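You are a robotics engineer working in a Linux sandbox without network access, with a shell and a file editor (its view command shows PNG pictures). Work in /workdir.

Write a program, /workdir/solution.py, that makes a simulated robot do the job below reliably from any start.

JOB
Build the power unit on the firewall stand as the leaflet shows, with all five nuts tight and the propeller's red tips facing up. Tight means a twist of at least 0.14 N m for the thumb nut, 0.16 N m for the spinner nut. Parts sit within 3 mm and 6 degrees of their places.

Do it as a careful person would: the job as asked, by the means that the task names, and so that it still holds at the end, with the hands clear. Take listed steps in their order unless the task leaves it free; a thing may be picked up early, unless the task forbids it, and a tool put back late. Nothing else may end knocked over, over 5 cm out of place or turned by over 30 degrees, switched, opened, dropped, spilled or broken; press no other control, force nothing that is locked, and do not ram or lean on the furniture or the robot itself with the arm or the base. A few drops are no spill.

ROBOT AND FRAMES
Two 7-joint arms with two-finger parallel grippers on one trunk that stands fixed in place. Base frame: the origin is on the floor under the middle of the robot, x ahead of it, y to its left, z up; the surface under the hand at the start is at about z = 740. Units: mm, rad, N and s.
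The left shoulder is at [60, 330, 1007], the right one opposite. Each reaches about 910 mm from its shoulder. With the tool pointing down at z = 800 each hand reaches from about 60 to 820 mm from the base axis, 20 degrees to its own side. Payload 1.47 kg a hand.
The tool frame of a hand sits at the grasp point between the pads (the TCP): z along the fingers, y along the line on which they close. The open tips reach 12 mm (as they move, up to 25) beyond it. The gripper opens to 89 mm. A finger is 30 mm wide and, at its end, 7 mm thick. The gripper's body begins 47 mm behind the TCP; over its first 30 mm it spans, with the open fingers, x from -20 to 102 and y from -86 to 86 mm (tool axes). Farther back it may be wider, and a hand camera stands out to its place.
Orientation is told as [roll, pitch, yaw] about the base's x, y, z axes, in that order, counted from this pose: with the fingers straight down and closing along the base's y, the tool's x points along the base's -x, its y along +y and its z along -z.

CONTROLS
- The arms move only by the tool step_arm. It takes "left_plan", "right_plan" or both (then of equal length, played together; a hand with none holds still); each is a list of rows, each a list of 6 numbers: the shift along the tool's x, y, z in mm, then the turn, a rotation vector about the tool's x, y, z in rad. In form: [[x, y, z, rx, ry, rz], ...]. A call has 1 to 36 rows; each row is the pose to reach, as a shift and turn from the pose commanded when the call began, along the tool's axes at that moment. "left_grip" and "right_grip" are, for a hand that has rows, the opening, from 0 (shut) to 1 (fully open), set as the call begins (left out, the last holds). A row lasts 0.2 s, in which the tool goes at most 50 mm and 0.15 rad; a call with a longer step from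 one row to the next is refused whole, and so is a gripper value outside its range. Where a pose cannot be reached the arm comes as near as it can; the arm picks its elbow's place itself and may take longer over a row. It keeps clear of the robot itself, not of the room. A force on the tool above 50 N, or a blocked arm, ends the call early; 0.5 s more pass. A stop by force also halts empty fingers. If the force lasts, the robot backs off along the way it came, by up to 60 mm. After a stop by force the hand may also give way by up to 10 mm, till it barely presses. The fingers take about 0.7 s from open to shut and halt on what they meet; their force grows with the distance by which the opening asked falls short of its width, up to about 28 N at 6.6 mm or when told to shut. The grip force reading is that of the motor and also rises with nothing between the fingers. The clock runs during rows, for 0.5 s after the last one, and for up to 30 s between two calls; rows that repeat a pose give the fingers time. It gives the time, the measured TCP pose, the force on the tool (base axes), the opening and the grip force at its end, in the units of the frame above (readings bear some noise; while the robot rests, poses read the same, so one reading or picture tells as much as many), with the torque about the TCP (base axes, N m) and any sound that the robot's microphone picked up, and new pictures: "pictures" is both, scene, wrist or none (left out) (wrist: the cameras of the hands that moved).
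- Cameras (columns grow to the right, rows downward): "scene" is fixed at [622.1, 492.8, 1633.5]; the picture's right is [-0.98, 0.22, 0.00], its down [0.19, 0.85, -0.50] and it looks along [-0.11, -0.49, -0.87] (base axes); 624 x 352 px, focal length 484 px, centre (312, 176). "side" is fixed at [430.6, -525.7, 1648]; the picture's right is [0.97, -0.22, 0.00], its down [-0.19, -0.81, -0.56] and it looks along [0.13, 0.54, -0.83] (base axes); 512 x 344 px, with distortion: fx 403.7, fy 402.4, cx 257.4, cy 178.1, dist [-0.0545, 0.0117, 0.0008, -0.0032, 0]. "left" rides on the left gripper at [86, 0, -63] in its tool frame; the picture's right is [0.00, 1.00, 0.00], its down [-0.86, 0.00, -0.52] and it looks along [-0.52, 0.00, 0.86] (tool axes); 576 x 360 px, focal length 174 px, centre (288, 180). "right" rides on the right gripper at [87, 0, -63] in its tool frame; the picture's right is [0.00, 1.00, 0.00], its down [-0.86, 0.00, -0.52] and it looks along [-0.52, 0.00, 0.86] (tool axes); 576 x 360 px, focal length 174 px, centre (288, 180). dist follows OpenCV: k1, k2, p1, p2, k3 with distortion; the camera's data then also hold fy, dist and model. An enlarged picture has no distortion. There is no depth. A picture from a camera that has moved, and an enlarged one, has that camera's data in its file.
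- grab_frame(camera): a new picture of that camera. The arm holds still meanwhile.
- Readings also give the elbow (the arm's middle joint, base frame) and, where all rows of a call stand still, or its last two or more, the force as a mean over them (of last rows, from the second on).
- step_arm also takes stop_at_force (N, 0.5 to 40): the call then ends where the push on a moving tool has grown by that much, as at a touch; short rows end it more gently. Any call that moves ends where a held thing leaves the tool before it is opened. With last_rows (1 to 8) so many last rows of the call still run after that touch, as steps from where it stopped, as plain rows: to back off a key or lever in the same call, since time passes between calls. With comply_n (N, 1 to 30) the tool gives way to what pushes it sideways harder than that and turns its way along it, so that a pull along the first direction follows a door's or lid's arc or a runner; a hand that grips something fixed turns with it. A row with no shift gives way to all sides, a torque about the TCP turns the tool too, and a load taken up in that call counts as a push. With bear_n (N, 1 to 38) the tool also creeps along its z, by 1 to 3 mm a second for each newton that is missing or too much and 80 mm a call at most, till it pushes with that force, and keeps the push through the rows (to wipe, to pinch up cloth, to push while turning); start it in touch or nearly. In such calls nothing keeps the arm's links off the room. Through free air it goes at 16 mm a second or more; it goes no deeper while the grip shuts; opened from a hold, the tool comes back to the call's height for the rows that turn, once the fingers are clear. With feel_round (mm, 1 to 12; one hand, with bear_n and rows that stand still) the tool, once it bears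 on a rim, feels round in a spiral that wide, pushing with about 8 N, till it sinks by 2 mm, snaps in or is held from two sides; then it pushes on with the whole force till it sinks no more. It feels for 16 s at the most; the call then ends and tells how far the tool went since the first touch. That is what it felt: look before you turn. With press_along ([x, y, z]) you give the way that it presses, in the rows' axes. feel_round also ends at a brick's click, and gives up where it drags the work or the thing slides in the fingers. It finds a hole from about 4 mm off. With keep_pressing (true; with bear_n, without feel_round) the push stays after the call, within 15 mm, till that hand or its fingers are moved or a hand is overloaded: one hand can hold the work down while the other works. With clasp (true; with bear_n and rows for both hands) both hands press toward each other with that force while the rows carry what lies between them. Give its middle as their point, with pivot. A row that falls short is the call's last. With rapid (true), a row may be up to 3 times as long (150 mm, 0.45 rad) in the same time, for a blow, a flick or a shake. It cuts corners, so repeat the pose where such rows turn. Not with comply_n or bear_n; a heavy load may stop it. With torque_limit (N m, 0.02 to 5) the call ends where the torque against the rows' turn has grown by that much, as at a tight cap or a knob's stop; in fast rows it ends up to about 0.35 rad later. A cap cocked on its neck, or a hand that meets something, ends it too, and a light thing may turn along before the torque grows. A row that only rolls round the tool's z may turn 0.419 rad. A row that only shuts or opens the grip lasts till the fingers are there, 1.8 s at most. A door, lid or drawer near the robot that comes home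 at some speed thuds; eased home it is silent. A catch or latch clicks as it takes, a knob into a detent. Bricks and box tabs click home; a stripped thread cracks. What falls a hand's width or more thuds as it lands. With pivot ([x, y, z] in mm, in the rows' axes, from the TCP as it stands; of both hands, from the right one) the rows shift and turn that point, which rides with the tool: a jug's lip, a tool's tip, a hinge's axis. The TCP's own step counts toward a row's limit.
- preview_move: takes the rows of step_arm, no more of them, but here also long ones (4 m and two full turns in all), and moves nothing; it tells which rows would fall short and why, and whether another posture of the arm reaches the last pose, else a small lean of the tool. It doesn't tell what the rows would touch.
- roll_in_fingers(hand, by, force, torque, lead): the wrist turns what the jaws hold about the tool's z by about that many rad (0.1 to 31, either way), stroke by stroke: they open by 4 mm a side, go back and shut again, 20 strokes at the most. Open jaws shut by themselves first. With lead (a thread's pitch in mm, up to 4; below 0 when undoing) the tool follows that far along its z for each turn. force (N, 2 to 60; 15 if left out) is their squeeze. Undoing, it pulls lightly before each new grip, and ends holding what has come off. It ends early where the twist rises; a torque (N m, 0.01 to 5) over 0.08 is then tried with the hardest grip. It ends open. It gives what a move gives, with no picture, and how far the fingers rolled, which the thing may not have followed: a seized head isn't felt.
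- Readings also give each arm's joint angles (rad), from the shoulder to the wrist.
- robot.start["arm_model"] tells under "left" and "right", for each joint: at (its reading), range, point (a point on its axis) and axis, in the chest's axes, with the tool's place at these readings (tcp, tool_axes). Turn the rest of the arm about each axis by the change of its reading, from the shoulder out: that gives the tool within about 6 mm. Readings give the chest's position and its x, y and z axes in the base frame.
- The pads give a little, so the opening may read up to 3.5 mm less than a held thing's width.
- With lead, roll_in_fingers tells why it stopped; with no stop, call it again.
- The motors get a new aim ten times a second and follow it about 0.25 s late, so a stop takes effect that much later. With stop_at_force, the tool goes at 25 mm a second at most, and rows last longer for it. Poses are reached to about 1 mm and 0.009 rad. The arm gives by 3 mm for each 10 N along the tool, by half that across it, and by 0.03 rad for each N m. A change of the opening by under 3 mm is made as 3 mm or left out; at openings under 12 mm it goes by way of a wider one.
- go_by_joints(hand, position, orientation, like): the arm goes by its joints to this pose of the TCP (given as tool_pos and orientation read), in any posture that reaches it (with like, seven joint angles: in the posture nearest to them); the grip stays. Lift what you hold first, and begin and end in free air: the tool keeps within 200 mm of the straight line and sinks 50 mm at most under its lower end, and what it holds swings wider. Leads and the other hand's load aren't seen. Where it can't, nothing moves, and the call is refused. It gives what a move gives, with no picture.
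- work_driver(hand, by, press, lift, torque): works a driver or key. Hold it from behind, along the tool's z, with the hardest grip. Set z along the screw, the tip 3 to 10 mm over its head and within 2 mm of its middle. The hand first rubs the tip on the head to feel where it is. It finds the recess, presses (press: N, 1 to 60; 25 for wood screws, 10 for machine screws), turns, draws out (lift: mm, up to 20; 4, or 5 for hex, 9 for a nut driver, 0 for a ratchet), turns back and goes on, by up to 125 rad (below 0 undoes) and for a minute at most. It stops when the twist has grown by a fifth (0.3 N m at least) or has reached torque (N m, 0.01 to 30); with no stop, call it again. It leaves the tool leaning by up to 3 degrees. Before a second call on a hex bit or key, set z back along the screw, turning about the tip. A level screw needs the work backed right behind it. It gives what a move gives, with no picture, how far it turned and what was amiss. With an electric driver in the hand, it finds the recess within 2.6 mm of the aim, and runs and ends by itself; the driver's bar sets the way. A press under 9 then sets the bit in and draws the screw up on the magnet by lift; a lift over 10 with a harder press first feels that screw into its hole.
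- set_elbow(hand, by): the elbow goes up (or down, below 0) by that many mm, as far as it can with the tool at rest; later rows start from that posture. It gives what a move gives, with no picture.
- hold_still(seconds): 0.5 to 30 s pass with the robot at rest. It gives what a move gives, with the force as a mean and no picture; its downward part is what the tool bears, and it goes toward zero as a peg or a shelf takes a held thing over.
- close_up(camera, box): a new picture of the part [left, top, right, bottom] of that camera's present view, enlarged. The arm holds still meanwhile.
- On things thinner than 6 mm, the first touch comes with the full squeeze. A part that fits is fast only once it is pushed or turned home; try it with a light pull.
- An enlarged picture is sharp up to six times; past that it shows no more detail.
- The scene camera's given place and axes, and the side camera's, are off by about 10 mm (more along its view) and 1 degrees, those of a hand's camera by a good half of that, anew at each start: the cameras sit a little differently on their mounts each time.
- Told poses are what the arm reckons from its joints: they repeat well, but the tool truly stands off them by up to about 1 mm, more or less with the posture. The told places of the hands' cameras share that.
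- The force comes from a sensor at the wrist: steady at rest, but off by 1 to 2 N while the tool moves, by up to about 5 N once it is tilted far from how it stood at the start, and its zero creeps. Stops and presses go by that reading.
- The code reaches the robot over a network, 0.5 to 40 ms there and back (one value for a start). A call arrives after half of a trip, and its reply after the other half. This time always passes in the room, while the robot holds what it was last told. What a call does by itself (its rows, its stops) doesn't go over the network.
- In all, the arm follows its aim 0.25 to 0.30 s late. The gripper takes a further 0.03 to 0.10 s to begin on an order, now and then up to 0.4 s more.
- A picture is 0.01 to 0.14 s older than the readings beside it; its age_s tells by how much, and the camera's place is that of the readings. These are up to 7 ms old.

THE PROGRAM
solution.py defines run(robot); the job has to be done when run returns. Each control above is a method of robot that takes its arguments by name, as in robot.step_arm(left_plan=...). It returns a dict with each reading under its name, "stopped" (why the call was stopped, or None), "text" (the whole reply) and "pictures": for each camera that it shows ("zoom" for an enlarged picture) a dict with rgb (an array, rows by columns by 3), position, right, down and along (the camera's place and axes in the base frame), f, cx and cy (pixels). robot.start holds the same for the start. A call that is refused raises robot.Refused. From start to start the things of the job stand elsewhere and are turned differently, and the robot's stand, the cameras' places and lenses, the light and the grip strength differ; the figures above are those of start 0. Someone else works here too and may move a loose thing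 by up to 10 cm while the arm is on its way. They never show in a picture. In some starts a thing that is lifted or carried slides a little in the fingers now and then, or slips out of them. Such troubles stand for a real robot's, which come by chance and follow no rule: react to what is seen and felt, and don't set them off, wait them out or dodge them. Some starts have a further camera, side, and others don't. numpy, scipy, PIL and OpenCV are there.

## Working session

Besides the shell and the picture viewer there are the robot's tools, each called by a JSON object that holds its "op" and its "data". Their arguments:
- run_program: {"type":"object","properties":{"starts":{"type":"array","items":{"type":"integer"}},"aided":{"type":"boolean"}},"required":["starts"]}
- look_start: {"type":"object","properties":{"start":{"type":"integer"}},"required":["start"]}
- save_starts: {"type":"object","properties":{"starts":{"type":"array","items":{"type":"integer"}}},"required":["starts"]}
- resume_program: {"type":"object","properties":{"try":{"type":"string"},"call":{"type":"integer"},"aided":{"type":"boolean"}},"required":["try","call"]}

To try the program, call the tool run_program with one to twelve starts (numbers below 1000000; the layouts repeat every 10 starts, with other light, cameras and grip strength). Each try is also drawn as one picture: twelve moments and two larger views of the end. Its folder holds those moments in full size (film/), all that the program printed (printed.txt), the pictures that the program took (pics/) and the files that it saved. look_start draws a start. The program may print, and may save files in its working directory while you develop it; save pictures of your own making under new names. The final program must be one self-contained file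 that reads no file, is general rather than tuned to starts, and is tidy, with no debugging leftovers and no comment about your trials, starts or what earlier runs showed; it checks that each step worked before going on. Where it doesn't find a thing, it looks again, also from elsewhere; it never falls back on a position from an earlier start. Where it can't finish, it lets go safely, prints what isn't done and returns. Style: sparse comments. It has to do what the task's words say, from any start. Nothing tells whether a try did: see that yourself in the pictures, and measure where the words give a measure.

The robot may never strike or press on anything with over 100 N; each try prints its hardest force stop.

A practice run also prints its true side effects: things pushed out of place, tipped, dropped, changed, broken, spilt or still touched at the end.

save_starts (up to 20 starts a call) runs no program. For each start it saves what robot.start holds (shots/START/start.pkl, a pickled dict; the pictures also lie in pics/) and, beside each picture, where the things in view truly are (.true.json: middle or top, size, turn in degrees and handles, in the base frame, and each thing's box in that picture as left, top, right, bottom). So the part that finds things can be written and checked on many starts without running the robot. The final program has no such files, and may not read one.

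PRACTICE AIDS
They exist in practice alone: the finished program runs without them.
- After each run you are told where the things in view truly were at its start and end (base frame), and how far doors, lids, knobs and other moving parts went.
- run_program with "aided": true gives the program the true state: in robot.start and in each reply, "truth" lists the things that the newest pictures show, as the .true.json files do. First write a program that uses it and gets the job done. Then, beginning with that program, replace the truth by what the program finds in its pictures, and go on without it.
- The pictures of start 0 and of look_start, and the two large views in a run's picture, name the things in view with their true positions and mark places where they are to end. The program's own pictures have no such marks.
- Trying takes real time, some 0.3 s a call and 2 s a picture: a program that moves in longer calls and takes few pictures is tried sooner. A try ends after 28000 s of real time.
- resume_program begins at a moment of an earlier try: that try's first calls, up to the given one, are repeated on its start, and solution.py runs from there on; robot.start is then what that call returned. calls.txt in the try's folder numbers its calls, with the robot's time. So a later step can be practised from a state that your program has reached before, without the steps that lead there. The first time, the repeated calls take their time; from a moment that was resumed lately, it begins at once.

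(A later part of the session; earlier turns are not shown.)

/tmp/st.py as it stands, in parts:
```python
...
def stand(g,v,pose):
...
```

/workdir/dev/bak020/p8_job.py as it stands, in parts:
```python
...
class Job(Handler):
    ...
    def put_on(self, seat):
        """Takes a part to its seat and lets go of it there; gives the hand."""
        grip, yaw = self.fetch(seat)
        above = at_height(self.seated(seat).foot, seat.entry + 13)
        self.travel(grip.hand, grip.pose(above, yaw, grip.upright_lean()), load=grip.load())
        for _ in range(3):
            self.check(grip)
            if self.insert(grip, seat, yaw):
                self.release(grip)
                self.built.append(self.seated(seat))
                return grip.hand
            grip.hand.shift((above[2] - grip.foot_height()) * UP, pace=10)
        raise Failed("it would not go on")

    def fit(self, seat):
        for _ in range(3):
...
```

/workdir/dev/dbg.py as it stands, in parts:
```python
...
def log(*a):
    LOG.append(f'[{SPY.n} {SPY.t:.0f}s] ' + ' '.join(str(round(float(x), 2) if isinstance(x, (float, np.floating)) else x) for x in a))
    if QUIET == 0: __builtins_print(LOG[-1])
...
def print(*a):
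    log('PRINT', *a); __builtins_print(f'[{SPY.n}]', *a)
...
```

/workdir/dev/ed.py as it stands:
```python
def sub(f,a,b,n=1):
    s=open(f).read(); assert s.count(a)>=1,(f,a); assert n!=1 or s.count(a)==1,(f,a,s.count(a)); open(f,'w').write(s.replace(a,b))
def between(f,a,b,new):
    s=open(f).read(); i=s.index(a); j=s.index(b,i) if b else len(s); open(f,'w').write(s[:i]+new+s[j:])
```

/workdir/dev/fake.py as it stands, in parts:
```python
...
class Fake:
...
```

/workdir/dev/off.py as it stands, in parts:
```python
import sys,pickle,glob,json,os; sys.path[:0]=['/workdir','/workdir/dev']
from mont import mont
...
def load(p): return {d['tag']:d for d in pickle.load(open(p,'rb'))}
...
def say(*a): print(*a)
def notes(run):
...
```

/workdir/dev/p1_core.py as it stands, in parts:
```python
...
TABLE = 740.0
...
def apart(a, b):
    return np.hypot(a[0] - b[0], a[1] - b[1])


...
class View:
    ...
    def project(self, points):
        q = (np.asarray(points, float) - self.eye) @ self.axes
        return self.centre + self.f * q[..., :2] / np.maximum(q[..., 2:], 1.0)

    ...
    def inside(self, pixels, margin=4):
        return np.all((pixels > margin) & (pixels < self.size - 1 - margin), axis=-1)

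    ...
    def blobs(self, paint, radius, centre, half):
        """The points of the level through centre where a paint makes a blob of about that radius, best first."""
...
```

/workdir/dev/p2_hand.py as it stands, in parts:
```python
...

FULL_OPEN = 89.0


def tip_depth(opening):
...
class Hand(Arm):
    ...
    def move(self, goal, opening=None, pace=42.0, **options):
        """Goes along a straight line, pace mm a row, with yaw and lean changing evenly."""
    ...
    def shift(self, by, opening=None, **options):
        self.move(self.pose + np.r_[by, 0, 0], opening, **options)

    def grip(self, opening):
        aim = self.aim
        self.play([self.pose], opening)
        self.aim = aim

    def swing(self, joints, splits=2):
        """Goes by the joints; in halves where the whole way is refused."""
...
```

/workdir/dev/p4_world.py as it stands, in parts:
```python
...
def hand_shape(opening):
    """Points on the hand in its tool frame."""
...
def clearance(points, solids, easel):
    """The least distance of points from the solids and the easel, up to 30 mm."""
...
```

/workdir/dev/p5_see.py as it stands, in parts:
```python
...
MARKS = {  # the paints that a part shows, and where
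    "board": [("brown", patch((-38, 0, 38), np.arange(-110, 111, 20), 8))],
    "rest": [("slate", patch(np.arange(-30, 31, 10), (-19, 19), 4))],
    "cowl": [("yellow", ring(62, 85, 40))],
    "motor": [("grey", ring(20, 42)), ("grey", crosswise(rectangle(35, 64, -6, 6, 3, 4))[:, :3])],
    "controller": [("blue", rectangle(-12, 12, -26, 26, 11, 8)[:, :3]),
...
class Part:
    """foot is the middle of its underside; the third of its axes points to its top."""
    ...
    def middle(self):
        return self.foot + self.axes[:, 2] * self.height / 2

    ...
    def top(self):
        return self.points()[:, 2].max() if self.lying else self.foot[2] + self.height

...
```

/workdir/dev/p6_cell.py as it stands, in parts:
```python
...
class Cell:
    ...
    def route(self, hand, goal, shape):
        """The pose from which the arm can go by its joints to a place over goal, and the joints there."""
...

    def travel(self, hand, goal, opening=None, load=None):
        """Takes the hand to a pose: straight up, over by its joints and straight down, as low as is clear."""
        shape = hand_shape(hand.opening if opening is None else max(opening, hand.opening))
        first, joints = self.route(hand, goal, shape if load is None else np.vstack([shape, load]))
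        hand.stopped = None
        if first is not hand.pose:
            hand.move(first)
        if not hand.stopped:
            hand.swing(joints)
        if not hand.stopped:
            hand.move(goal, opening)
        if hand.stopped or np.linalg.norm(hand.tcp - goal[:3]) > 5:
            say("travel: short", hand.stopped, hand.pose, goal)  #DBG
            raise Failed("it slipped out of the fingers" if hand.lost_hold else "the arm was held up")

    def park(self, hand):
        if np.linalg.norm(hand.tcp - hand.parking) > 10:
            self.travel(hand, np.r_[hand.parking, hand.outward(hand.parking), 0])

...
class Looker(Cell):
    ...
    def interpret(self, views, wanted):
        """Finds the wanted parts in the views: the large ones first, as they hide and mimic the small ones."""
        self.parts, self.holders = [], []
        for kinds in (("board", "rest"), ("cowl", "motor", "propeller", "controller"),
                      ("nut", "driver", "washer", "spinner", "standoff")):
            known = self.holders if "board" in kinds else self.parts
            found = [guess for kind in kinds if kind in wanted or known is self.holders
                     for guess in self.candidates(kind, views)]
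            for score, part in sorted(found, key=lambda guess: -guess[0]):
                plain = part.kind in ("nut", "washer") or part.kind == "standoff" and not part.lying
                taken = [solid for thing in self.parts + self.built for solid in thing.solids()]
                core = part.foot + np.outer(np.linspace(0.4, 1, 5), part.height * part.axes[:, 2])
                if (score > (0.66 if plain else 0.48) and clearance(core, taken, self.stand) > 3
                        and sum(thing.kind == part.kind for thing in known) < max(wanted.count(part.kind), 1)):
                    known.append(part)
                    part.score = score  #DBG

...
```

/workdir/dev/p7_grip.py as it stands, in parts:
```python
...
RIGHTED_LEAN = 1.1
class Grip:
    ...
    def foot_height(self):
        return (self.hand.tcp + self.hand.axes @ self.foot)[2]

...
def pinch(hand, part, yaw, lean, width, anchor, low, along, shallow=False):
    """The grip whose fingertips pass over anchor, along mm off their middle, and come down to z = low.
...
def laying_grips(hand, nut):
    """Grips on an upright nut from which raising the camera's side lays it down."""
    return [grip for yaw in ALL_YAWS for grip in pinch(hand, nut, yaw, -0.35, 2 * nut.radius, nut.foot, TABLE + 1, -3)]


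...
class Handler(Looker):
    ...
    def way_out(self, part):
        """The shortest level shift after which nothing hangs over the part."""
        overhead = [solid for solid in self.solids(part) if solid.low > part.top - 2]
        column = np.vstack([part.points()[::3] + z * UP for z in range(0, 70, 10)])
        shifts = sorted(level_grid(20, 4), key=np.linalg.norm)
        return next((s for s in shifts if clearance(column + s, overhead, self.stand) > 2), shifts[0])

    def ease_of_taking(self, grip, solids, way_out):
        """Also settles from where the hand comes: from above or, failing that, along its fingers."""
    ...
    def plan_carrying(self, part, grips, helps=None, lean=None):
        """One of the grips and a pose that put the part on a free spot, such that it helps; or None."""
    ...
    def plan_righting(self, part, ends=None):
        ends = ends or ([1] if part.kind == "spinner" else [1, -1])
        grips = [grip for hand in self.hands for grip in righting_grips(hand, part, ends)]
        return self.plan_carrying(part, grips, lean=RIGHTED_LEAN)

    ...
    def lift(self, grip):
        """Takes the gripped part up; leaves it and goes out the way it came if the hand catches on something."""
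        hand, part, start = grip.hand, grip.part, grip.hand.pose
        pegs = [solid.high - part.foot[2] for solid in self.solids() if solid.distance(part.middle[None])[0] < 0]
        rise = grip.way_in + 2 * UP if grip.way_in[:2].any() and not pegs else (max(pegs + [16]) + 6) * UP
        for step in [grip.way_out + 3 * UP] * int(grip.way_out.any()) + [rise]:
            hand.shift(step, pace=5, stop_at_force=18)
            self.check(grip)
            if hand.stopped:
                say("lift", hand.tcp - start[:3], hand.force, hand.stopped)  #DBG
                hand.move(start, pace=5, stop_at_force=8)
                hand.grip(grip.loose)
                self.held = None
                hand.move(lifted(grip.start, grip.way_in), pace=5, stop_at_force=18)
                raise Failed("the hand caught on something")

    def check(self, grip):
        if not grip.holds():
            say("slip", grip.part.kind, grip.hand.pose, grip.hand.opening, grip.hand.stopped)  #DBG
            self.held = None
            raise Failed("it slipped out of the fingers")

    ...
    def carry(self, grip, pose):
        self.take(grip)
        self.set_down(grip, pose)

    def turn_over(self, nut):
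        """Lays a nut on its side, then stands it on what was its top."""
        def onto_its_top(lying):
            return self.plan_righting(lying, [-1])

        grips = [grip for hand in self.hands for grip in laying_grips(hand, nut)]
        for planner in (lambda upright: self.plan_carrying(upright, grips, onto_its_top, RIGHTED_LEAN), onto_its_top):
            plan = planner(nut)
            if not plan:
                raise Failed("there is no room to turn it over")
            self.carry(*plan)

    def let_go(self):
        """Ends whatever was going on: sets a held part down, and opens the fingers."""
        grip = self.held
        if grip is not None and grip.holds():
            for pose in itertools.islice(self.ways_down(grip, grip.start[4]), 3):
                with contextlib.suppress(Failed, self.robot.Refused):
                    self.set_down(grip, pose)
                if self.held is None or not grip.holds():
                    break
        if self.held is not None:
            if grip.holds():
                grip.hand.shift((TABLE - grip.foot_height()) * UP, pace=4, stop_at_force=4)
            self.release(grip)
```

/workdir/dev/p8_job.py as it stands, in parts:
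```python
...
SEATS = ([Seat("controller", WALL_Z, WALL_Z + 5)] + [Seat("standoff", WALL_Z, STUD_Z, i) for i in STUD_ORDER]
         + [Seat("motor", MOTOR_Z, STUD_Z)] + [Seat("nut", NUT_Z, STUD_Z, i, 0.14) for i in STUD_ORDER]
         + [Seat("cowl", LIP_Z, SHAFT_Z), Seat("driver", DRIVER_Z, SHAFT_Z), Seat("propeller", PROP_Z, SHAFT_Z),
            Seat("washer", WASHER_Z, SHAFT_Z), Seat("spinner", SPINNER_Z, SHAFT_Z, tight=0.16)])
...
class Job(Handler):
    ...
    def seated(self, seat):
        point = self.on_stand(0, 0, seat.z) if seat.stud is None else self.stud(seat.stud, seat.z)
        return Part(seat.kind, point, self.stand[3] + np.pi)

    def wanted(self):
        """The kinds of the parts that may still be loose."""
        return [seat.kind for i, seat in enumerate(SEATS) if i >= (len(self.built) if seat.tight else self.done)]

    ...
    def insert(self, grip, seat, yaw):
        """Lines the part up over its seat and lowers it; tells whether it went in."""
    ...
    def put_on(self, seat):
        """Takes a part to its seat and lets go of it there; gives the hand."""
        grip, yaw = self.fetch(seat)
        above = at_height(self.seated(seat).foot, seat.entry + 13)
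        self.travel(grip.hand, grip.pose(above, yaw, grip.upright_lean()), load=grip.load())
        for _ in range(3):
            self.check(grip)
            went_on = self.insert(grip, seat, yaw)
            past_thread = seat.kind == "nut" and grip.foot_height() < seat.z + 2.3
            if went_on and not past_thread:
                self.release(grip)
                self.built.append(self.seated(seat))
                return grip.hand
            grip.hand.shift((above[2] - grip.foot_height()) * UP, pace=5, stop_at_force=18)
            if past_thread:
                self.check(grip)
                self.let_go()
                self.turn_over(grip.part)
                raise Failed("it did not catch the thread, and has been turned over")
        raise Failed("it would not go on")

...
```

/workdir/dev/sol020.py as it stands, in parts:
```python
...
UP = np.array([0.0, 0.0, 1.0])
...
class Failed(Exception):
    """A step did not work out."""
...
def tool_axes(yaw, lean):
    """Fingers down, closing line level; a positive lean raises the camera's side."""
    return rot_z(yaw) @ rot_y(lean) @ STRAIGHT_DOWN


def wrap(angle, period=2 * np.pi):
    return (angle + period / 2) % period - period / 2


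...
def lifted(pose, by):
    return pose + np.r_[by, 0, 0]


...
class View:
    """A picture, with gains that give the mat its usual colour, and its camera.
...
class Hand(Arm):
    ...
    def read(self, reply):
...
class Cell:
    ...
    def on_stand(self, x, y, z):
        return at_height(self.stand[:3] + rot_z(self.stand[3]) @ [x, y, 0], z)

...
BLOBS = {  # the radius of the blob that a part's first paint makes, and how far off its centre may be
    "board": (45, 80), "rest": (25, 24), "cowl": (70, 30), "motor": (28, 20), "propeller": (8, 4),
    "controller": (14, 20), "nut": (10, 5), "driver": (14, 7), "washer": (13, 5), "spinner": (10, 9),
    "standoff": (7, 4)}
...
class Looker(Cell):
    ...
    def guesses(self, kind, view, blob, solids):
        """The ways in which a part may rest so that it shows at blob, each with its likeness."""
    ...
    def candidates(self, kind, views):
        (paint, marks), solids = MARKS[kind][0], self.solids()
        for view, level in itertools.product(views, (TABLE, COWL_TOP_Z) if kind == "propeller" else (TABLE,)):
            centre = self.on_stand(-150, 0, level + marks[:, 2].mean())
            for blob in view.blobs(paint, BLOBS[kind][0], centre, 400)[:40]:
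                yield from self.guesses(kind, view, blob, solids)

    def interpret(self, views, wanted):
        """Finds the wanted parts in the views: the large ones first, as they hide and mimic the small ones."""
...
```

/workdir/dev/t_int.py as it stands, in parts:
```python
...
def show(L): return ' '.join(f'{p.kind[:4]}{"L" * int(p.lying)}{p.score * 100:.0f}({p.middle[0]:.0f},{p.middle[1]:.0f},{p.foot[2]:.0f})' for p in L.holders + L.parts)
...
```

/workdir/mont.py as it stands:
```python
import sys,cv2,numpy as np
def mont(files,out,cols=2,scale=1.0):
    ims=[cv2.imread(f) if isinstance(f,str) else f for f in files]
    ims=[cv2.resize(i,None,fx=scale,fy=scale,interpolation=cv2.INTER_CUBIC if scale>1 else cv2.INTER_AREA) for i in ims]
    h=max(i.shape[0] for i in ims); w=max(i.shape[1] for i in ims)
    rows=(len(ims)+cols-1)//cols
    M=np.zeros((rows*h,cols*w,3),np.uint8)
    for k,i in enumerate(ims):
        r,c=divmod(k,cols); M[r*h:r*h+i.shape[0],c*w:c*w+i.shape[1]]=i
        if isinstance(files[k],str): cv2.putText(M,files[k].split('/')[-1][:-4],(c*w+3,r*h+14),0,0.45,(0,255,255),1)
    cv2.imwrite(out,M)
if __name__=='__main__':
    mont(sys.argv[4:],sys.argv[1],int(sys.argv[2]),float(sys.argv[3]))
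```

```bash
cd /workdir/dev; cat > /tmp/e2.py <<'E'
import sys; sys.path.insert(0,'/workdir/dev')
from ed import *
between('p7_grip.py','    def turn_over','    def let_go','''    def turn_over(self, grip):
        """Sets a held nut down, lays it on its side and stands it on what was its top."""
        def onto_its_side(nut):
            grips = [grip for hand in self.hands for grip in laying_grips(hand, nut)]
            return self.plan_carrying(nut, grips, onto_its_top, RIGHTED_LEAN)

        def onto_its_top(nut):
            return self.plan_righting(nut, [-1])

        self.check(grip)
        self.let_go()
        for planner in (onto_its_side, onto_its_top):
            plan = grip.part in self.parts and planner(grip.part)
            if not plan:
                raise Failed("it could not be turned over")
            self.carry(*plan)

''')
sub('p8_job.py','''            grip.hand.shift((above[2] - grip.foot_height()) * UP, pace=5, stop_at_force=18)
            if past_thread:
                self.check(grip)
                self.let_go()
                self.turn_over(grip.part)
''','''            grip.hand.shift((above[2] - grip.foot_height()) * UP, pace=10)
            if past_thread:
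                self.turn_over(grip)
''')
sub('p7_grip.py','hand.shift(step, pace=5, stop_at_force=18)','hand.shift(step, **GENTLY)')
sub('p7_grip.py','hand.move(start, pace=5, stop_at_force=8)','hand.move(start, pace=4)')
sub('p7_grip.py','hand.move(lifted(grip.start, grip.way_in), pace=5, stop_at_force=18)','hand.move(lifted(grip.start, grip.way_in), **GENTLY)')
sub('p2_hand.py','FULL_OPEN = 89.0\n','FULL_OPEN = 89.0\nGENTLY = {"pace": 4, "stop_at_force": 12}\n')
between('p6_cell.py','    def travel(self','    def park','''    def go_straight(self, hand, goal, shape, opening=None):
        """Goes gently if the way leads close by something."""
        points, solids = shape @ tool_axes(*goal[3:]).T, self.solids()
        close = any(clearance(points + tcp, solids, self.stand) < 4 for tcp in np.linspace(hand.tcp, goal[:3], 12))
        if close: log("gently", goal[:3] - hand.tcp)  #DBG
        hand.move(goal, opening, **GENTLY if close else {})

    def travel(self, hand, goal, opening=None, load=None):
        """Takes the hand to a pose: straight up, over by its joints and straight down, as low as is clear."""
        shape = hand_shape(hand.opening if opening is None else max(opening, hand.opening))
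        shape = shape if load is None else np.vstack([shape, load])
        first, joints = self.route(hand, goal, shape)
        hand.stopped = None
        if first is not hand.pose:
            self.go_straight(hand, first, shape)
        if not hand.stopped:
            hand.swing(joints)
        if not hand.stopped:
            self.go_straight(hand, goal, shape, opening)
        if hand.stopped or np.linalg.norm(hand.tcp - goal[:3]) > 5:
            say("travel: short", hand.stopped, hand.pose, goal)  #DBG
            raise Failed("it slipped out of the fingers" if hand.lost_hold else "the arm was held up")

''')
E
python3 /tmp/e2.py; python3 build.py x4.py; cat t_int.py; sed -n 16,32p off.py; cat ../runs/020_start103/printed.txt; ls ../runs/020_start103/pics | grep png | sort -n | tr '\n' ' '; cut -c1-400 ../runs/021_start103/log.txt | head -12
```

```text
1902 lines
from off import *
import time
def surveys(run):
    out=[]
    for d in notes(run):
        if d['tag']=='pano':
            if not out or d['n']-out[-1][-1]['n']>12 or len(out[-1])==14 or d['wanted']!=out[-1][-1]['wanted']: out.append([])
            out[-1].append(d)
    return out
def looker(S):
    L=Looker.__new__(Looker); L.stand=S[-1]['stand']; L.built=[Part(k,f,y) for k,f,y in S[-1]['built']]
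    for d in S:
        d['v'].remount(d['mount']); d['v'].eye=d['v'].eye+L.stand[:3]-d['stand'][:3]
    return L
def show(L): return ' '.join(f'{p.kind[:4]}{"L" * int(p.lying)}{p.score * 100:.0f}({p.middle[0]:.0f},{p.middle[1]:.0f},{p.foot[2]:.0f})' for p in L.holders + L.parts)
if __name__=='__main__':
  for run in sys.argv[2:]:
    run=os.path.basename(run)
    for S in surveys(run)[:int(sys.argv[1])]:
        S=S[:int(os.environ.get("NV",6))]; L=looker(S); t=time.time(); L.interpret([d['v'] for d in S],S[0]['wanted'])
        print(run,S[-1]['n'],len(L.parts),'of',len(S[0]['wanted']),show(L),round(time.time()-t),flush=True)
def note(*a,**k): pass
def say(*a): print(*a)
def notes(run):
    N=pickle.load(open(f'/workdir/runs/{run}/notes.pkl','rb'))
    G={}
    for h in('left','right'):
        j=json.load(open(f'/workdir/runs/{run}/pics/000_{h}.json')); j['rgb']=cv2.imread(f'/workdir/runs/{run}/pics/000_{h}.png')[...,::-1]; G[h]=View(j,np.zeros(6)).gains
    M={d['hand']:d.get('mat') for d in N if 'hand' in d}
    for d in N:
        d['rgb']=cv2.imdecode(d['png'],1)
        if 'gains' not in d: d['gains']=G[min(M,key=lambda h:np.abs(M[h]-d['mat']).max())]
        d['v']=View(d,d['mount'],d['gains'])
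    return N
def lab(im,t):
    im=np.ascontiguousarray(im); cv2.putText(im,t,(3,14),0,.5,(0,255,255)); return im
making room: it slipped out of the fingers
standoff on stud 3: the fingers met something
standoff on stud 3: the fingers met something
standoff on stud 3: no hand can get to it
standoff on stud 3: no hand can get to it
standoff on stud 3: no hand can get to it
standoff on stud 3: no hand can get to it
Stopped, as standoff on stud 3 did not work out. Not done: standoff on stud 3, motor, thumb nut on stud 1, thumb nut on stud 4, thumb nut on stud 2, thumb nut on stud 3, cowl, driver, propeller, washer, spinner nut.
000_left.png 000_right.png 000_scene.png 000_side.png 001_right.png 007_zoom.png 010_zoom.png 014_zoom.png 017_zoom.png 021_zoom.png 024_zoom.png 031_zoom.png 034_zoom.png 038_zoom.png 041_zoom.png 045_zoom.png 048_zoom.png 052_zoom.png 053_zoom.png 054_zoom.png 055_zoom.png 058_zoom.png 059_zoom.png 060_zoom.png 061_zoom.png 065_zoom.png 066_zoom.png 067_zoom.png 068_zoom.png 074_zoom.png 075_zoom.png 076_zoom.png 077_zoom.png 081_zoom.png 082_zoom.png 083_zoom.png 084_zoom.png 087_zoom.png 088_zoom.png 089_zoom.png 090_zoom.png 097_zoom.png 118_zoom.png 129_zoom.png 130_zoom.png 131_zoom.png 132_zoom.png 135_zoom.png 136_zoom.png 137_zoom.png 138_zoom.png 142_zoom.png 143_zoom.png 144_zoom.png 145_zoom.png 150_zoom.png 151_zoom.png 152_zoom.png 153_zoom.png 157_zoom.png 158_zoom.png 159_zoom.png 160_zoom.png 163_zoom.png 164_zoom.png 165_zoom.png 166_zoom.png 170_zoom.png 177_zoom.png 186_zoom.png 193_zoom.png 201_zoom.png 208_zoom.png 214_zoom.png 223_zoom.png 232_zoom.png 238_zoom.png 246_zoom.png 252_zoom.png 259_zoom.png 264_zoom.png 265_zoom.png 266_zoom.png 267_zoom.png 270_zoom.png 271_zoom.png 272_zoom.png 273_zoom.png 276_zoom.png 277_zoom.png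 278_zoom.png 279_zoom.png 285_zoom.png 286_zoom.png 287_zoom.png 288_zoom.png 291_zoom.png 292_zoom.png 293_zoom.png 294_zoom.png 297_zoom.png 298_zoom.png 299_zoom.png 300_zoom.png 306_zoom.png 311_zoom.png 312_zoom.png 313_zoom.png 314_zoom.png 317_zoom.png 318_zoom.png 319_zoom.png 320_zoom.png 323_zoom.png 324_zoom.png 325_zoom.png 326_zoom.png 331_zoom.png 332_zoom.png 333_zoom.png 334_zoom.png 338_zoom.png 339_zoom.png 340_zoom.png 341_zoom.png 344_zoom.png 345_zoom.png 346_zoom.png 347_zoom.png 351_zoom.png 352_zoom.png 353_zoom.png 354_zoom.png 357_zoom.png 358_zoom.png 359_zoom.png 360_zoom.png 363_zoom.png 364_zoom.png 365_zoom.png 366_zoom.png 369_zoom.png 370_zoom.png 371_zoom.png 372_zoom.png 377_zoom.png 378_zoom.png 379_zoom.png 380_zoom.png 383_zoom.png 384_zoom.png 385_zoom.png 386_zoom.png 389_zoom.png 390_zoom.png 391_zoom.png 392_zoom.png 395_zoom.png 396_zoom.png 397_zoom.png 398_zoom.png 404_zoom.png 418_zoom.png 419_zoom.png 420_zoom.png 421_zoom.png 424_zoom.png 425_zoom.png 426_zoom.png 427_zoom.png 431_zoom.png 432_zoom.png 433_zoom.png 434_zoom.png 439_zoom.png 440_zoom.png 441_zoom.png 442_zoom.png 445_zoom.png 446_zoom.png 447_zoom.png 448_zoom.png 451_zoom.png 452_zoom.png 453_zoom.png 454_zoom.png 458_zoom.png 459_zoom.png 460_zoom.png 461_zoom.png 464_zoom.png 465_zoom.png 466_zoom.png 467_zoom.png 470_zoom.png 471_zoom.png 472_zoom.png 473_zoom.png 476_zoom.png 477_zoom.png 478_zoom.png 479_zoom.png 484_zoom.png 485_zoom.png 486_zoom.png 487_zoom.png 490_zoom.png 491_zoom.png 492_zoom.png 493_zoom.png 496_zoom.png 497_zoom.png 498_zoom.png 499_zoom.png 502_zoom.png 503_zoom.png 504_zoom.png 505_zoom.png 509_zoom.png 510_zoom.png 511_zoom.png 512_zoom.png 515_zoom.png 516_zoom.png 517_zoom.png 518_zoom.png 521_zoom.png 522_zoom.png 523_zoom.png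 524_zoom.png 529_zoom.png 530_zoom.png 531_zoom.png 532_zoom.png 535_zoom.png 536_zoom.png 537_zoom.png 538_zoom.png 541_zoom.png 542_zoom.png 543_zoom.png 544_zoom.png 548_zoom.png 549_zoom.png 550_zoom.png 551_zoom.png 554_zoom.png 555_zoom.png 556_zoom.png 557_zoom.png 560_zoom.png 561_zoom.png 562_zoom.png 563_zoom.png 566_zoom.png 567_zoom.png 568_zoom.png 569_zoom.png 574_zoom.png 575_zoom.png 576_zoom.png 577_zoom.png 580_zoom.png 581_zoom.png 582_zoom.png 583_zoom.png 586_zoom.png 587_zoom.png 588_zoom.png 589_zoom.png 592_zoom.png 593_zoom.png 594_zoom.png 595_zoom.png 599_zoom.png 600_zoom.png 601_zoom.png 602_zoom.png 605_zoom.png 606_zoom.png 607_zoom.png 608_zoom.png 611_zoom.png 612_zoom.png 613_zoom.png 614_zoom.png 619_zoom.png 620_zoom.png 621_zoom.png 622_zoom.png 625_zoom.png 626_zoom.png 627_zoom.png 628_zoom.png 631_zoom.png 632_zoom.png 633_zoom.png 634_zoom.png 638_zoom.png 639_zoom.png 640_zoom.png 641_zoom.png 644_zoom.png 645_zoom.png 646_zoom.png 647_zoom.png 650_zoom.png 651_zoom.png 652_zoom.png 653_zoom.png 656_zoom.png 657_zoom.png 658_zoom.png 659_zoom.png 664_zoom.png 665_zoom.png 666_zoom.png 667_zoom.png 670_zoom.png 671_zoom.png 672_zoom.png 673_zoom.png 676_zoom.png 677_zoom.png 678_zoom.png 679_zoom.png 682_zoom.png 683_zoom.png 684_zoom.png 685_zoom.png [21 24s] calib left 6 [690.32 -49.06  -0.     0.  ] 0.86
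[41 49s] calib right 6 [690.14 -51.12  -0.    -0.  ] 0.92
[79 71s] survey 15 of 15 boar89(526,-50,740) rest81(631,-338,740) prop82(630,-337,762) cont80(441,121,740) moto77(720,-224,740) cowl74(683,168,740) nut95(541,-232,740) wash95(502,-144,756) stan94(414,-75,740) nut93(586,15,740) nut92(462,232,740) stan91(634,-184,740) nut91(588,-76,740) stan91(577,-181,740) driv85(807,-121,740) stan82(795,100,740) spinL70(450,-225,758)
[79 71s] make room driver [ 807.21 -121.4   740.  ]
[84 109s] seen driver right [ 801.08 -121.4   770.02    0.     -0.25] [ 0.94 -0.08  0.  ] 0.84 ERR [ 1.  -1.5  0. ] t0
[87 113s] shut 27.2 27.9 [-0.2 -0.3 -0.3]
[90 120s] travel: short stopped (right hand): the held thing left the tool; the commanded pose is now the measured one [433.2   28.1  814.2   -2.09  -0.26] [370.02  24.13 795.02   3.84  -0.25]
[90 120s] PRINT making room: it slipped out of the fingers
[130 143s] survey 15 of 15 boar89(526,-50,740) rest81(631,-338,740) prop83(630,-337,762) cont79(440,121,740) moto78(720,-224,740) cowl76(684,168,740) nut95(541,-232,740) wash94(502,-145,756) stan94(414,-75,740) nut93(586,15,740) nut93(462,232,740) stan92(634,-184,740) stan92(577,-181,740) nut91(588,-77,740) driv85(450,28,740) stan81(795,100,740) spinL70(450,-225,758)
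[130 143s] make room standoff [795.23  99.69 740.  ]
[133 176s] seen standoff left [785.83 105.12 781.98   2.62   0.45] [ 0.21 -0.05 -0.  ] 0.64 ERR [ 0.4  0.6 -0. ] t0
[136 181s] shut 13.6 28.2 [0.5 0.1 0.7]
```

```bash
cd /workdir/dev; cat > t_103.py <<'E'
from off import *
from t_int import show
import time
N=notes('021_start103'); H={d['hand']:d for d in N if d['tag']=='pano'}
def pano(first):
    T=[]
    for n in range(first,first+4):
        j=json.load(open(f'../runs/020_start103/pics/{n:03d}_zoom.json')); j['rgb']=cv2.imread(f'../runs/020_start103/pics/{n:03d}_zoom.png')[...,::-1]; T.append(j)
    rgb=np.vstack([np.hstack([T[0]['rgb'],T[1]['rgb']]),np.hstack([T[2]['rgb'],T[3]['rgb']])])
    return dict(T[0],rgb=rgb)
def looker(firsts,nb):
    L=Job.__new__(Job); L.stand=H['right']['stand']; V=[]
    for f in firsts:
        p=pano(f); h='left' if p['position'][1]>L.stand[1] else 'right'
        v=View(p,H[h]['mount'],H[h]['gains']); v.eye=v.eye+L.stand[:3]-H[h]['stand'][:3]; V.append(v)
    L.built=[L.seated(s) for s in SEATS[:nb]]; L.done=nb
    return L,V
if __name__=='__main__':
    for firsts,nb in (((129,135,142,150,157,163),0),((264,270,276,285,291,297),4),((311,317,323,331,338,344,351,357,363,369,377,383,389,395),4)):
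        L,V=looker(firsts,nb); L.interpret(V,L.wanted()); print(len(L.parts),'of',len(L.wanted()),show(L),flush=True)
        for k in ('standoff','spinner'):
            print('   ',k,' '.join(f'{"L"*int(p.lying)}{s*100:.0f}({p.middle[0]:.0f},{p.middle[1]:.0f})' for s,p in sorted(L.candidates(k,V),key=lambda g:-g[0])[:22]))
E
OMP_NUM_THREADS=2 python3 t_103.py
```

```text
15 of 15 boar90(525,-52,740) rest81(631,-340,740) prop82(630,-339,762) moto79(720,-226,740) cont78(440,119,740) cowl75(683,166,740) wash94(502,-147,756) nut94(541,-234,740) stan93(414,-78,740) nut93(586,13,740) stan92(577,-184,740) nut92(462,230,740) stan92(634,-187,740) nut91(587,-79,740) driv89(368,21,740) stan72(452,-230,740) spin55(371,13,740)
    standoff 93(414,-78) 92(577,-184) 92(634,-187) 91(414,-79) 90(633,-186) 89(576,-184) 86(576,-183) 82(414,-79) 81(414,-80) 79(577,-183) 77(576,-185) 72(634,-187) 72(446,112) 72(452,-230) L68(456,-238) 68(446,140) 67(441,112) 63(459,-231) 62(450,-237) 60(435,110) 58(545,-234) 58(448,-224)
    spinner L71(441,123) L66(442,126) L62(441,119) 60(501,-147) L59(440,117) 57(443,132) 55(447,136) 55(444,113) L54(501,-146) L52(565,37) 52(442,115) 52(435,107) L51(501,-147) L49(497,-145) 48(502,-147) 47(551,-233) L46(589,15) L46(684,-191) L45(693,-95) 44(500,-140) L44(588,-83) L44(632,-16)
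11 of 11 boar89(525,-52,740) rest81(631,-340,740) prop80(630,-339,762) moto78(720,-226,740) cowl73(684,166,740) nut94(541,-234,740) wash94(502,-147,756) nut93(586,13,740) nut93(462,230,740) nut91(587,-79,740) driv89(368,21,740) stan74(452,-229,740) spin53(368,21,740)
    standoff 74(452,-229) L69(455,-237) L69(455,-237) 69(692,-68) 66(697,-69) 63(692,-58) 63(696,-56) L61(450,-230) 61(689,-47) 60(450,-236) 60(696,-76) 60(695,-48) 60(687,-77) 59(459,-231) 58(448,-224) 56(593,-85) 55(547,-233) 54(444,-215) L53(822,111) 53(456,-222) 49(448,-222) 49(499,-152)
    spinner L56(693,-58) L55(501,-151) 54(503,-146) L54(691,-61) L53(500,-148) L51(500,-148) 51(692,-52) L49(565,40) 48(550,-232) L47(685,-194) 47(506,-155) 47(691,-74) L44(636,-13) 44(499,-140) L42(544,-232) L41(697,-9) L41(588,-84) L41(759,-35) L41(751,-64) L40(751,-66) L40(818,113) 40(652,-132)
11 of 11 boar90(526,-52,740) rest82(630,-339,740) prop89(630,-340,762) moto79(720,-226,740) cowl76(683,168,740) wash98(501,-147,756) nut95(541,-234,740) nut94(588,-77,740) nut93(462,230,740) nut93(586,12,740) driv90(368,21,740) spinL74(450,-226,758) stanL64(821,110,747)
    standoff 66(623,-60) 66(693,-68) 65(680,-71) 65(696,-77) 65(692,-59) 65(692,-59) 64(694,-71) 64(689,-77) 64(694,-71) 64(697,-61) 63(684,-64) 63(680,-62) 62(686,-64) 61(685,-54) 61(689,-48) 59(692,-62) 56(692,-66) 56(594,11) 54(593,7) 54(697,-55) 54(591,17) 54(690,-40)
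    spinner L62(694,-56) 61(502,-147) L60(692,-52) 59(501,-147) L59(497,-151) L58(692,-61) 58(501,-147) L56(692,-62) 54(371,13) L54(501,-147) 53(371,21) L53(692,-46) L53(691,-58) L53(501,-151) L52(501,-146) L51(501,-150) 50(502,-147) L50(368,21) L50(501,-147) 50(692,-46) L49(370,19) L49(628,4)
```

```bash
cd /workdir/dev; sed -n '/^class View/,/^# -----/p' p1_core.py; cat > /tmp/t.py <<'E'
import sys; sys.path.insert(0,'/workdir/dev')
from t_103 import *
ims=[]
for firsts in ((52,58,65,74,81,87),(129,135,142,150,157,163),(264,270,276,285,291,297)):
    L,V=looker(firsts,0); L.parts=[];L.holders=[]
    for f,v in zip(firsts,V):
        P=np.array([450,-226,752.]); u=v.project(P)
        if not v.inside(u[None],5)[0]: continue
        paint,marks=MARKS['spinner'][0]; centre=L.on_stand(-150,0,TABLE+marks[:,2].mean())
        B=v.blobs(paint,BLOBS['spinner'][0],centre,400)
        d=[apart(b,P) for b in B]; k=np.argsort(d)[:2]
        print(f,v.eye,len(B),[(int(i),round(d[i])) for i in k],[(round(s,2),p.lying) for i in k if d[i]<30 for s,p in L.guesses('spinner',v,B[i],L.solids())])
        x,y=u.astype(int); im=v.rgb[max(y-70,0):y+70,max(x-100,0):x+100,::-1]; ims.append(lab(cv2.resize(im,(400,280)),str(f)))
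mont(ims,'/tmp/m.png',3)
E
python3 /tmp/t.py
```

```text
class View:
    """A picture, with gains that give the mat its usual colour, and its camera.

    mount is the camera's shift and turn from where it is told to be.
    """

    def __init__(self, picture, mount, gains=None):
        self.rgb = np.asarray(picture["rgb"])
        self.image = cv2.GaussianBlur(self.rgb.astype(np.float32), (0, 0), 0.8)
        self.size = np.array(self.rgb.shape[1::-1])
        self.f = picture["f"]
        self.centre = np.array([picture["cx"], picture["cy"]]) - 0.5
        self.told_eye = np.array(picture["position"], float)
        axes = np.column_stack([picture[k] for k in ("right", "down", "along")])
        self.told_axes = Rotation.from_matrix(axes).as_matrix()
        self.remount(mount)
        self.gains = MAT / self.mat_colour() if gains is None else gains
        self.image *= self.gains
        self.labels, self.masks = None, {}

    def mat_colour(self):
        points = level_grid(300, 4) + [560, 0, TABLE]
        colours = self.colours(points[self.inside(self.project(points))])
        colours = colours[colours[:, 1] > 0.45 * np.median(colours[:, 1])]
        tints = tint(colours)
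        rough = np.median(tints[tints[:, 0] < np.percentile(tints[:, 0], 25)], axis=0)
        return np.median(colours[np.linalg.norm(tints - rough, axis=1) < 0.08], axis=0)

    def paint(self, name):
        """Where the picture has one of the PAINTS or the light shade of one of the METALS."""
        if self.labels is None:
            tints, paints = tint(self.image) - tint(MAT), np.array(list(PAINTS.values()), np.float32)
            self.labels = np.argmax(tints @ paints.T - np.sum(paints ** 2, axis=1) / 2, axis=2).astype(np.uint8)
        if name not in self.masks:
            mask = np.isin(self.labels, [list(PAINTS).index(paint) for paint in METALS.get(name, [name])])
            if name in METALS:
                mask &= self.image[..., 1] > 42
            if name in ("steel", "chrome", "brass", "pale"):
                mask |= self.image[..., 1] > 238 * self.gains[1]  # glare
            self.masks[name] = mask * np.uint8(255)
        return self.masks[name]

    def remount(self, mount):
        self.eye = self.told_eye + self.told_axes @ mount[:3]
        self.axes = self.told_axes @ rot(mount[3:6])

    def project(self, points):
        q = (np.asarray(points, float) - self.eye) @ self.axes
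        return self.centre + self.f * q[..., :2] / np.maximum(q[..., 2:], 1.0)

    def on_level(self, pixels, z):
        pixels = (np.asarray(pixels, float) - self.centre) / self.f
        ray = np.concatenate([pixels, np.ones_like(pixels[..., :1])], -1) @ self.axes.T
        return self.eye + ray * (z - self.eye[2]) / ray[..., 2:]

    def scale(self, point):
        return self.f / max((point - self.eye) @ self.axes[:, 2], 1.0)

    def inside(self, pixels, margin=4):
        return np.all((pixels > margin) & (pixels < self.size - 1 - margin), axis=-1)

    def sample(self, pixels, paint=None):
        """The colours at pixels, or how much of a paint is there."""
        image = self.image if paint is None else self.paint(paint)
        grid = np.asarray(pixels, np.float32)
        flat = grid.reshape(1, -1, 2) if grid.ndim < 3 else grid
        values = cv2.remap(image, flat[..., 0], flat[..., 1], cv2.INTER_LINEAR, borderMode=cv2.BORDER_REPLICATE)
        return values.reshape(grid.shape[:-1] + image.shape[2:]) / np.float32(1 if paint is None else 255)

    def colours(self, points):
        return self.sample(self.project(points))

    def blobs(self, paint, radius, centre, half):
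        """The points of the level through centre where a paint makes a blob of about that radius, best first."""
        step = radius / 6
        points = square_grid(half, step) + centre
        pixels = self.project(points)
        mask = self.sample(pixels, paint) * self.inside(pixels, 1)
        score = spread_over(mask, disc(6)) - 0.7 * spread_over(mask, disc(11) - disc(8))
        peak = (score > 0.25) & (score == cv2.dilate(score, np.ones((13, 13))))
        return points[peak][np.argsort(-score[peak])]


def disc(radius):
    ticks = np.arange(-12, 13)
    return np.clip(radius + 0.5 - np.hypot(ticks[:, None], ticks), 0, 1).astype(np.float32)


def spread_over(image, kernel):
    return cv2.filter2D(image.astype(np.float32), -1, kernel / kernel.sum(), borderType=cv2.BORDER_CONSTANT)


def arc(centre, radius, count, middle=0.0, half=np.pi):
    """Outline samples as rows of point and tangent; the inside lies left of the tangent."""
    a = middle + half * (2 * (np.arange(count) + 0.5) / count - 1)
    c, s = np.cos(a), np.sin(a)
    return np.column_stack([centre + radius * np.column_stack([c, s, 0 * a]), -s, c, 0 * a])


def line(start, end, count):
    start, end = np.asarray(start, float), np.asarray(end, float)
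    t = (np.arange(count)[:, None] + 0.5) / count
    return np.hstack([start + t * (end - start), np.tile(unit(end - start), (count, 1))])


def flipped(outline):
    return outline * [1, 1, 1, -1, -1, -1]


def placed(outline, origin, axes):
    return np.hstack([outline[:, :3] @ axes.T + origin, outline[:, 3:] @ axes.T])


def outline_pixels(view, outline):
    """Where an outline lies in a picture: pixels, tangents and outward normals."""
    pixels = view.project(outline[:, :3])
    along = view.project(outline[:, :3] + 0.1 * outline[:, 3:]) - pixels
    along /= np.linalg.norm(along, axis=1, keepdims=True) + 1e-9
    return pixels, along, np.column_stack([-along[:, 1], along[:, 0]])


def find_edges(view, outline, reach, contrast=None):
    """The edge next to each sample. contrast: colour weights that grow from outside to inside."""
    pixels, along, normal = outline_pixels(view, outline)
    steps = np.arange(-reach - 1, reach + 1.01, 0.5)
    grid = pixels[:, None] + normal[:, None] * steps[:, None]
    profile = sum(view.sample(grid + k * along[:, None]) for k in (-1.5, 0.0, 1.5)) / 3
    slope = profile[:, :-2] - profile[:, 2:]
    slope = np.linalg.norm(slope, axis=2) if contrast is None else np.maximum(slope @ contrast, 0)
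    middle, steps = slope[:, 1:-1], steps[2:-2]
    peak = (middle >= slope[:, 2:]) & (middle > slope[:, :-2])
    best = np.argmax(peak * np.sqrt(middle) * np.exp(-0.5 * (steps / reach) ** 2), axis=1)
    rows = np.arange(len(pixels))
    a, b, c = (slope[rows, best + k] for k in range(3))
    offset = steps[best] + 0.5 * np.clip(0.5 * (a - c) / (a - 2 * b + c - 1e-9), -1, 1)
    good = peak[rows, best] & (b > 2.5) & view.inside(pixels)
    return pixels + normal * offset[:, None], normal, good * np.minimum(b / 8, 1.0)


def fit_outline(views, model, start, spread, reaches, contrast=None, tolerance=0.9):
    """Fits model(parameters, view) to the pictures' edges; spread is how far each parameter may be off.

    Gives the parameters and the share of the samples in view that lie on an edge.
    """
    start, spread = np.array(start, float), np.array(spread, float)
    x = np.zeros(len(start))
    for reach in reaches:
        edges = [find_edges(v, model(start + x * spread, v), reach, contrast) for v in views]
        found, normal, trust = (np.concatenate(part) for part in zip(*edges))

        def misfit(x):
            pixels = [v.project(model(start + x * spread, v)[:, :3]) for v in views]
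            return np.sum((np.concatenate(pixels) - found) * normal, axis=1)

        miss = misfit(x)
        slopes = np.column_stack([(misfit(x + 0.01 * e) - miss) / 0.01 for e in np.eye(len(x))])
        step = np.zeros(len(x))
        for width in reach * np.array([1.0, 0.6, 0.4, 0.25, 0.25, 0.25]):
            weight = trust / (1 + ((miss + slopes @ step) / width) ** 2) ** 2
            weighted = slopes.T * weight
            step = np.linalg.solve(weighted @ slopes + np.eye(len(x)), -weighted @ miss - x)
        x = x + step
    on_edge = (np.abs(misfit(x)) < tolerance) & (trust > 0)
    in_view = sum(v.inside(v.project(model(start + x * spread, v)[:, :3])).sum() for v in views)
    return start + x * spread, on_edge.sum() / max(in_view, 1)


def edge_scores(view, outline, shifts, gap, contrast=None):
    """How well an outline lies on edges at each of the shifts."""
    _, _, normal = outline_pixels(view, outline)
    pixels = view.project(outline[None, :, :3] + shifts[:, None])
    step = view.sample(pixels - gap * normal) - view.sample(pixels + gap * normal)
    step = np.linalg.norm(step, axis=2) if contrast is None else np.maximum(step @ contrast, 0)
    return np.mean(step / (step + 15.0) * view.inside(pixels, 1), axis=1)
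58 [ 567.15 -331.64 1044.89] 37 [(1, 1), (35, 91)] [(np.float64(0.43), np.False_), (np.float64(0.7), np.True_)]
65 [ 438.34 -176.55 1044.48] 18 [(2, 5), (3, 94)] [(np.float64(0.48), np.False_), (np.float64(0.68), np.True_)]
87 [ 446.73   72.19 1047.98] 2697 [(1, 2), (2, 94)] [(np.float64(0.47), np.False_), (np.float64(0.6), np.True_)]
142 [ 446.69   72.81 1048.8 ] 2400 [(1, 4), (2, 93)] [(np.float64(0.49), np.False_), (np.float64(0.57), np.True_)]
157 [ 567.83 -330.63 1044.79] 33 [(1, 1), (8, 96)] [(np.float64(0.48), np.False_), (np.float64(0.71), np.True_)]
163 [ 439.27 -175.25 1044.8 ] 66 [(1, 7), (2, 94)] [(np.float64(0.5), np.False_), (np.float64(0.66), np.True_)]
270 [ 568.22 -330.21 1044.99] 26 [(1, 1), (8, 96)] [(np.float64(0.47), np.False_), (np.float64(0.71), np.True_)]
276 [ 438.44 -176.83 1045.39] 59 [(1, 5), (2, 94)] [(np.float64(0.47), np.False_), (np.float64(0.65), np.True_)]
297 [ 445.61   72.69 1049.29] 2736 [(0, 4), (1, 93)] [(np.float64(0.5), np.False_), (np.float64(0.58), np.True_)]
```

View /tmp/m.png

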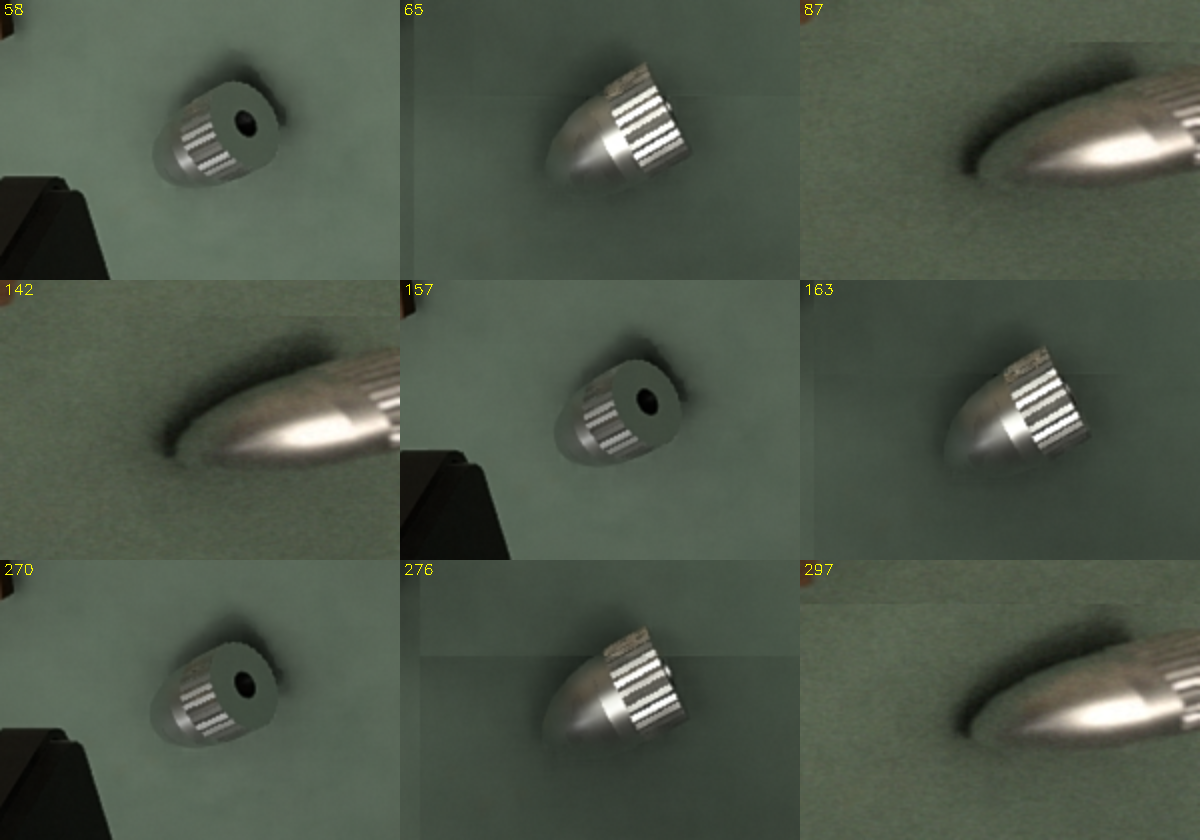

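```bash
cd /workdir/dev; python3 - <<'E'
from ed import *
sub('p6_cell.py','''            for score, part in sorted(found, key=lambda guess: -guess[0]):
''','''            found.sort(key=lambda guess: -guess[0] - 0.1 * (guess[1].kind == "spinner"))  # a mirror shows less well
            for score, part in found:
''')
sub('p6_cell.py','''core = part.foot + np.outer(np.linspace(0.4, 1, 5), part.height * part.axes[:, 2])''','''core = part.foot + np.outer(np.linspace(min(0.4 * part.height, 7), part.height, 5), part.axes[:, 2])''')
E
cat > /tmp/t.py <<'E'
import sys; sys.path.insert(0,'/workdir/dev')
from t_103 import *
for firsts,nb in (((129,135,142,150,157,163),0),((264,270,276,285,291,297),4),((311,317,323,331,338,344,351,357,363,369,377,383,389,395),4)):
    L,V=looker(firsts,nb); L.interpret(V,L.wanted()); print(len(L.parts),'of',len(L.wanted()),show(L),flush=True)
pickle.dump((L.stand,[[(p.kind,p.foot,p.axes) for p in G] for G in (L.parts,L.holders,L.built)]),open('/tmp/s103.pkl','wb'))
print([ (p.foot,np.degrees(p.yaw)) for p in L.parts if p.kind=='standoff'])
E
python3 /tmp/t.py; cat t_dead.py
```

```text
15 of 15 boar90(525,-52,740) rest81(631,-340,740) prop82(630,-339,762) moto79(720,-226,740) cont78(440,119,740) cowl75(683,166,740) wash94(502,-147,756) nut94(541,-234,740) stan93(414,-78,740) nut93(586,13,740) stan92(577,-184,740) nut92(462,230,740) stan92(634,-187,740) nut91(587,-79,740) driv89(368,21,740) spinL71(450,-227,758) stanL51(822,110,747)
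11 of 11 boar89(525,-52,740) rest81(631,-340,740) prop80(630,-339,762) moto78(720,-226,740) cowl73(684,166,740) nut94(541,-234,740) wash94(502,-147,756) nut93(586,13,740) nut93(462,230,740) nut91(587,-79,740) driv89(368,21,740) spinL71(450,-226,758) stanL53(822,111,747)
11 of 11 boar90(526,-52,740) rest82(630,-339,740) prop89(630,-340,762) moto79(720,-226,740) cowl76(683,168,740) wash98(501,-147,756) nut95(541,-234,740) nut94(588,-77,740) nut93(462,230,740) nut93(586,12,740) driv90(368,21,740) spinL74(450,-226,758) stanL64(821,110,747)
[(array([812.63, 101.11, 746.99]), np.float64(48.52034237550734))]
exec(open("off.py").read()); exec(open("fake.py").read())
import time
job=Job(Fake(0)); job.stand=np.r_[690,-50,0,0.]
kind=sys.argv[1]
for y in range(-100,101,20):
    row=''
    for x in (98,106,114,122,130):
        part=Part(kind,job.on_stand(x,y,TABLE)); job.parts=[part]
        solids=job.solids(part); wo=job.way_out(part); n=0
        for hand in job.hands:
            for lean in np.arange(-0.55,1.2,0.1):
                for g in carrying_grips(hand,part,lean,True):
                    if job.ease_of_taking(g,solids,wo) is not None: n+=1
                    if n>8: break
                if n>8: break
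        row+=f' {n:2d}'
    print(kind,f'{y:5d}',row,flush=True)
```

```bash
cd /workdir/dev; cat > /tmp/t.py <<'E'
import os; os.chdir('/workdir/dev')
exec(open("off.py").read()); exec(open("fake.py").read())
import time
job=Job(Fake(3)); job.stand,G=pickle.load(open('/tmp/s103.pkl','rb'))
def mk(k,f,a):
    p=Part(k,f); p.axes=a; return p
job.parts,job.holders,job.built=[[mk(*x) for x in g] for g in G]
part=[p for p in job.parts if p.kind=='standoff'][0]
for name in ('with cowl','no cowl'):
    solids=job.solids(part); wo=job.way_out(part); print(name,'way out',wo)
    bottom=TABLE; anchor=part.middle
    for turn in np.radians(np.arange(0,360,15)):
        ok=[]
        width=14*abs(np.cos(turn))+25*abs(np.sin(turn))*(abs(np.sin(turn))>0.1)
        for hand in job.hands:
            for lean in np.arange(-0.9,1.25,0.1):
                for along in (-13,-9,-4,0,4,9,13):
                    for g in pinch(hand,part,part.yaw+turn,lean,width,anchor,bottom+1.5,along):
                        s=job.ease_of_taking(g,solids,wo)
                        if s is not None: ok.append((round(s,1),hand.name,round(lean,1),along))
        print(round(np.degrees(turn)),round(np.degrees(wrap(part.yaw+turn))),len(ok),sorted(ok)[-3:],flush=True)
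    job.parts=[p for p in job.parts if p.kind!='cowl']
E
OMP_NUM_THREADS=1 python3 /tmp/t.py 2>&1 | sed 's/np.float64//g'
```

```text
with cowl way out [-12.   0.   0.]
0 49 0 []
15 64 0 []
30 79 0 []
45 94 0 []
60 109 0 []
75 124 0 []
90 139 0 []
105 154 0 []
120 169 0 []
135 -176 0 []
150 -161 0 []
165 -146 0 []
180 -131 0 []
195 -116 0 []
210 -101 0 []
225 -86 0 []
240 -71 0 []
255 -56 0 []
270 -41 0 []
285 -26 0 []
300 -11 0 []
315 4 0 []
330 19 0 []
345 34 0 []
no cowl way out [-12.   0.   0.]
0 49 0 []
15 64 0 []
30 79 0 []
45 94 0 []
60 109 0 []
75 124 2 [((1.1), 'left', (1.2), -13), ((1.1), 'left', (1.2), -9)]
90 139 7 [((4.3), 'left', (1.2), -9), ((5.5), 'left', (1.1), -13), ((5.5), 'left', (1.1), -9)]
105 154 4 [((2.5), 'left', (1.2), -13), ((5.3), 'left', (1.1), -13), ((5.4), 'left', (1.1), -9)]
120 169 0 []
135 -176 15 [((6.0), 'left', (0.7), -9), ((6.1), 'left', (1.0), -13), ((6.2), 'left', (1.0), -9)]
150 -161 11 [((6.0), 'left', (0.9), -9), ((6.0), 'left', (0.9), -4), ((6.4), 'left', (0.8), -4)]
165 -146 0 []
180 -131 0 []
195 -116 0 []
210 -101 0 []
225 -86 0 []
240 -71 0 []
255 -56 0 []
270 -41 0 []
285 -26 1 [((-2.9), 'left', (-0.6), 0)]
300 -11 5 [((-1.9), 'left', (-0.5), 0), ((-1.4), 'left', (-0.6), 4), ((0.3), 'left', (-0.6), 0)]
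315 4 15 [((4.1), 'left', (-0.6), 4), ((4.1), 'left', (-0.4), -4), ((4.5), 'left', (-0.5), 0)]
330 19 7 [((1.1), 'left', (-0.6), 4), ((2.7), 'left', (-0.6), 0), ((2.8), 'left', (-0.7), 4)]
345 34 0 []
```

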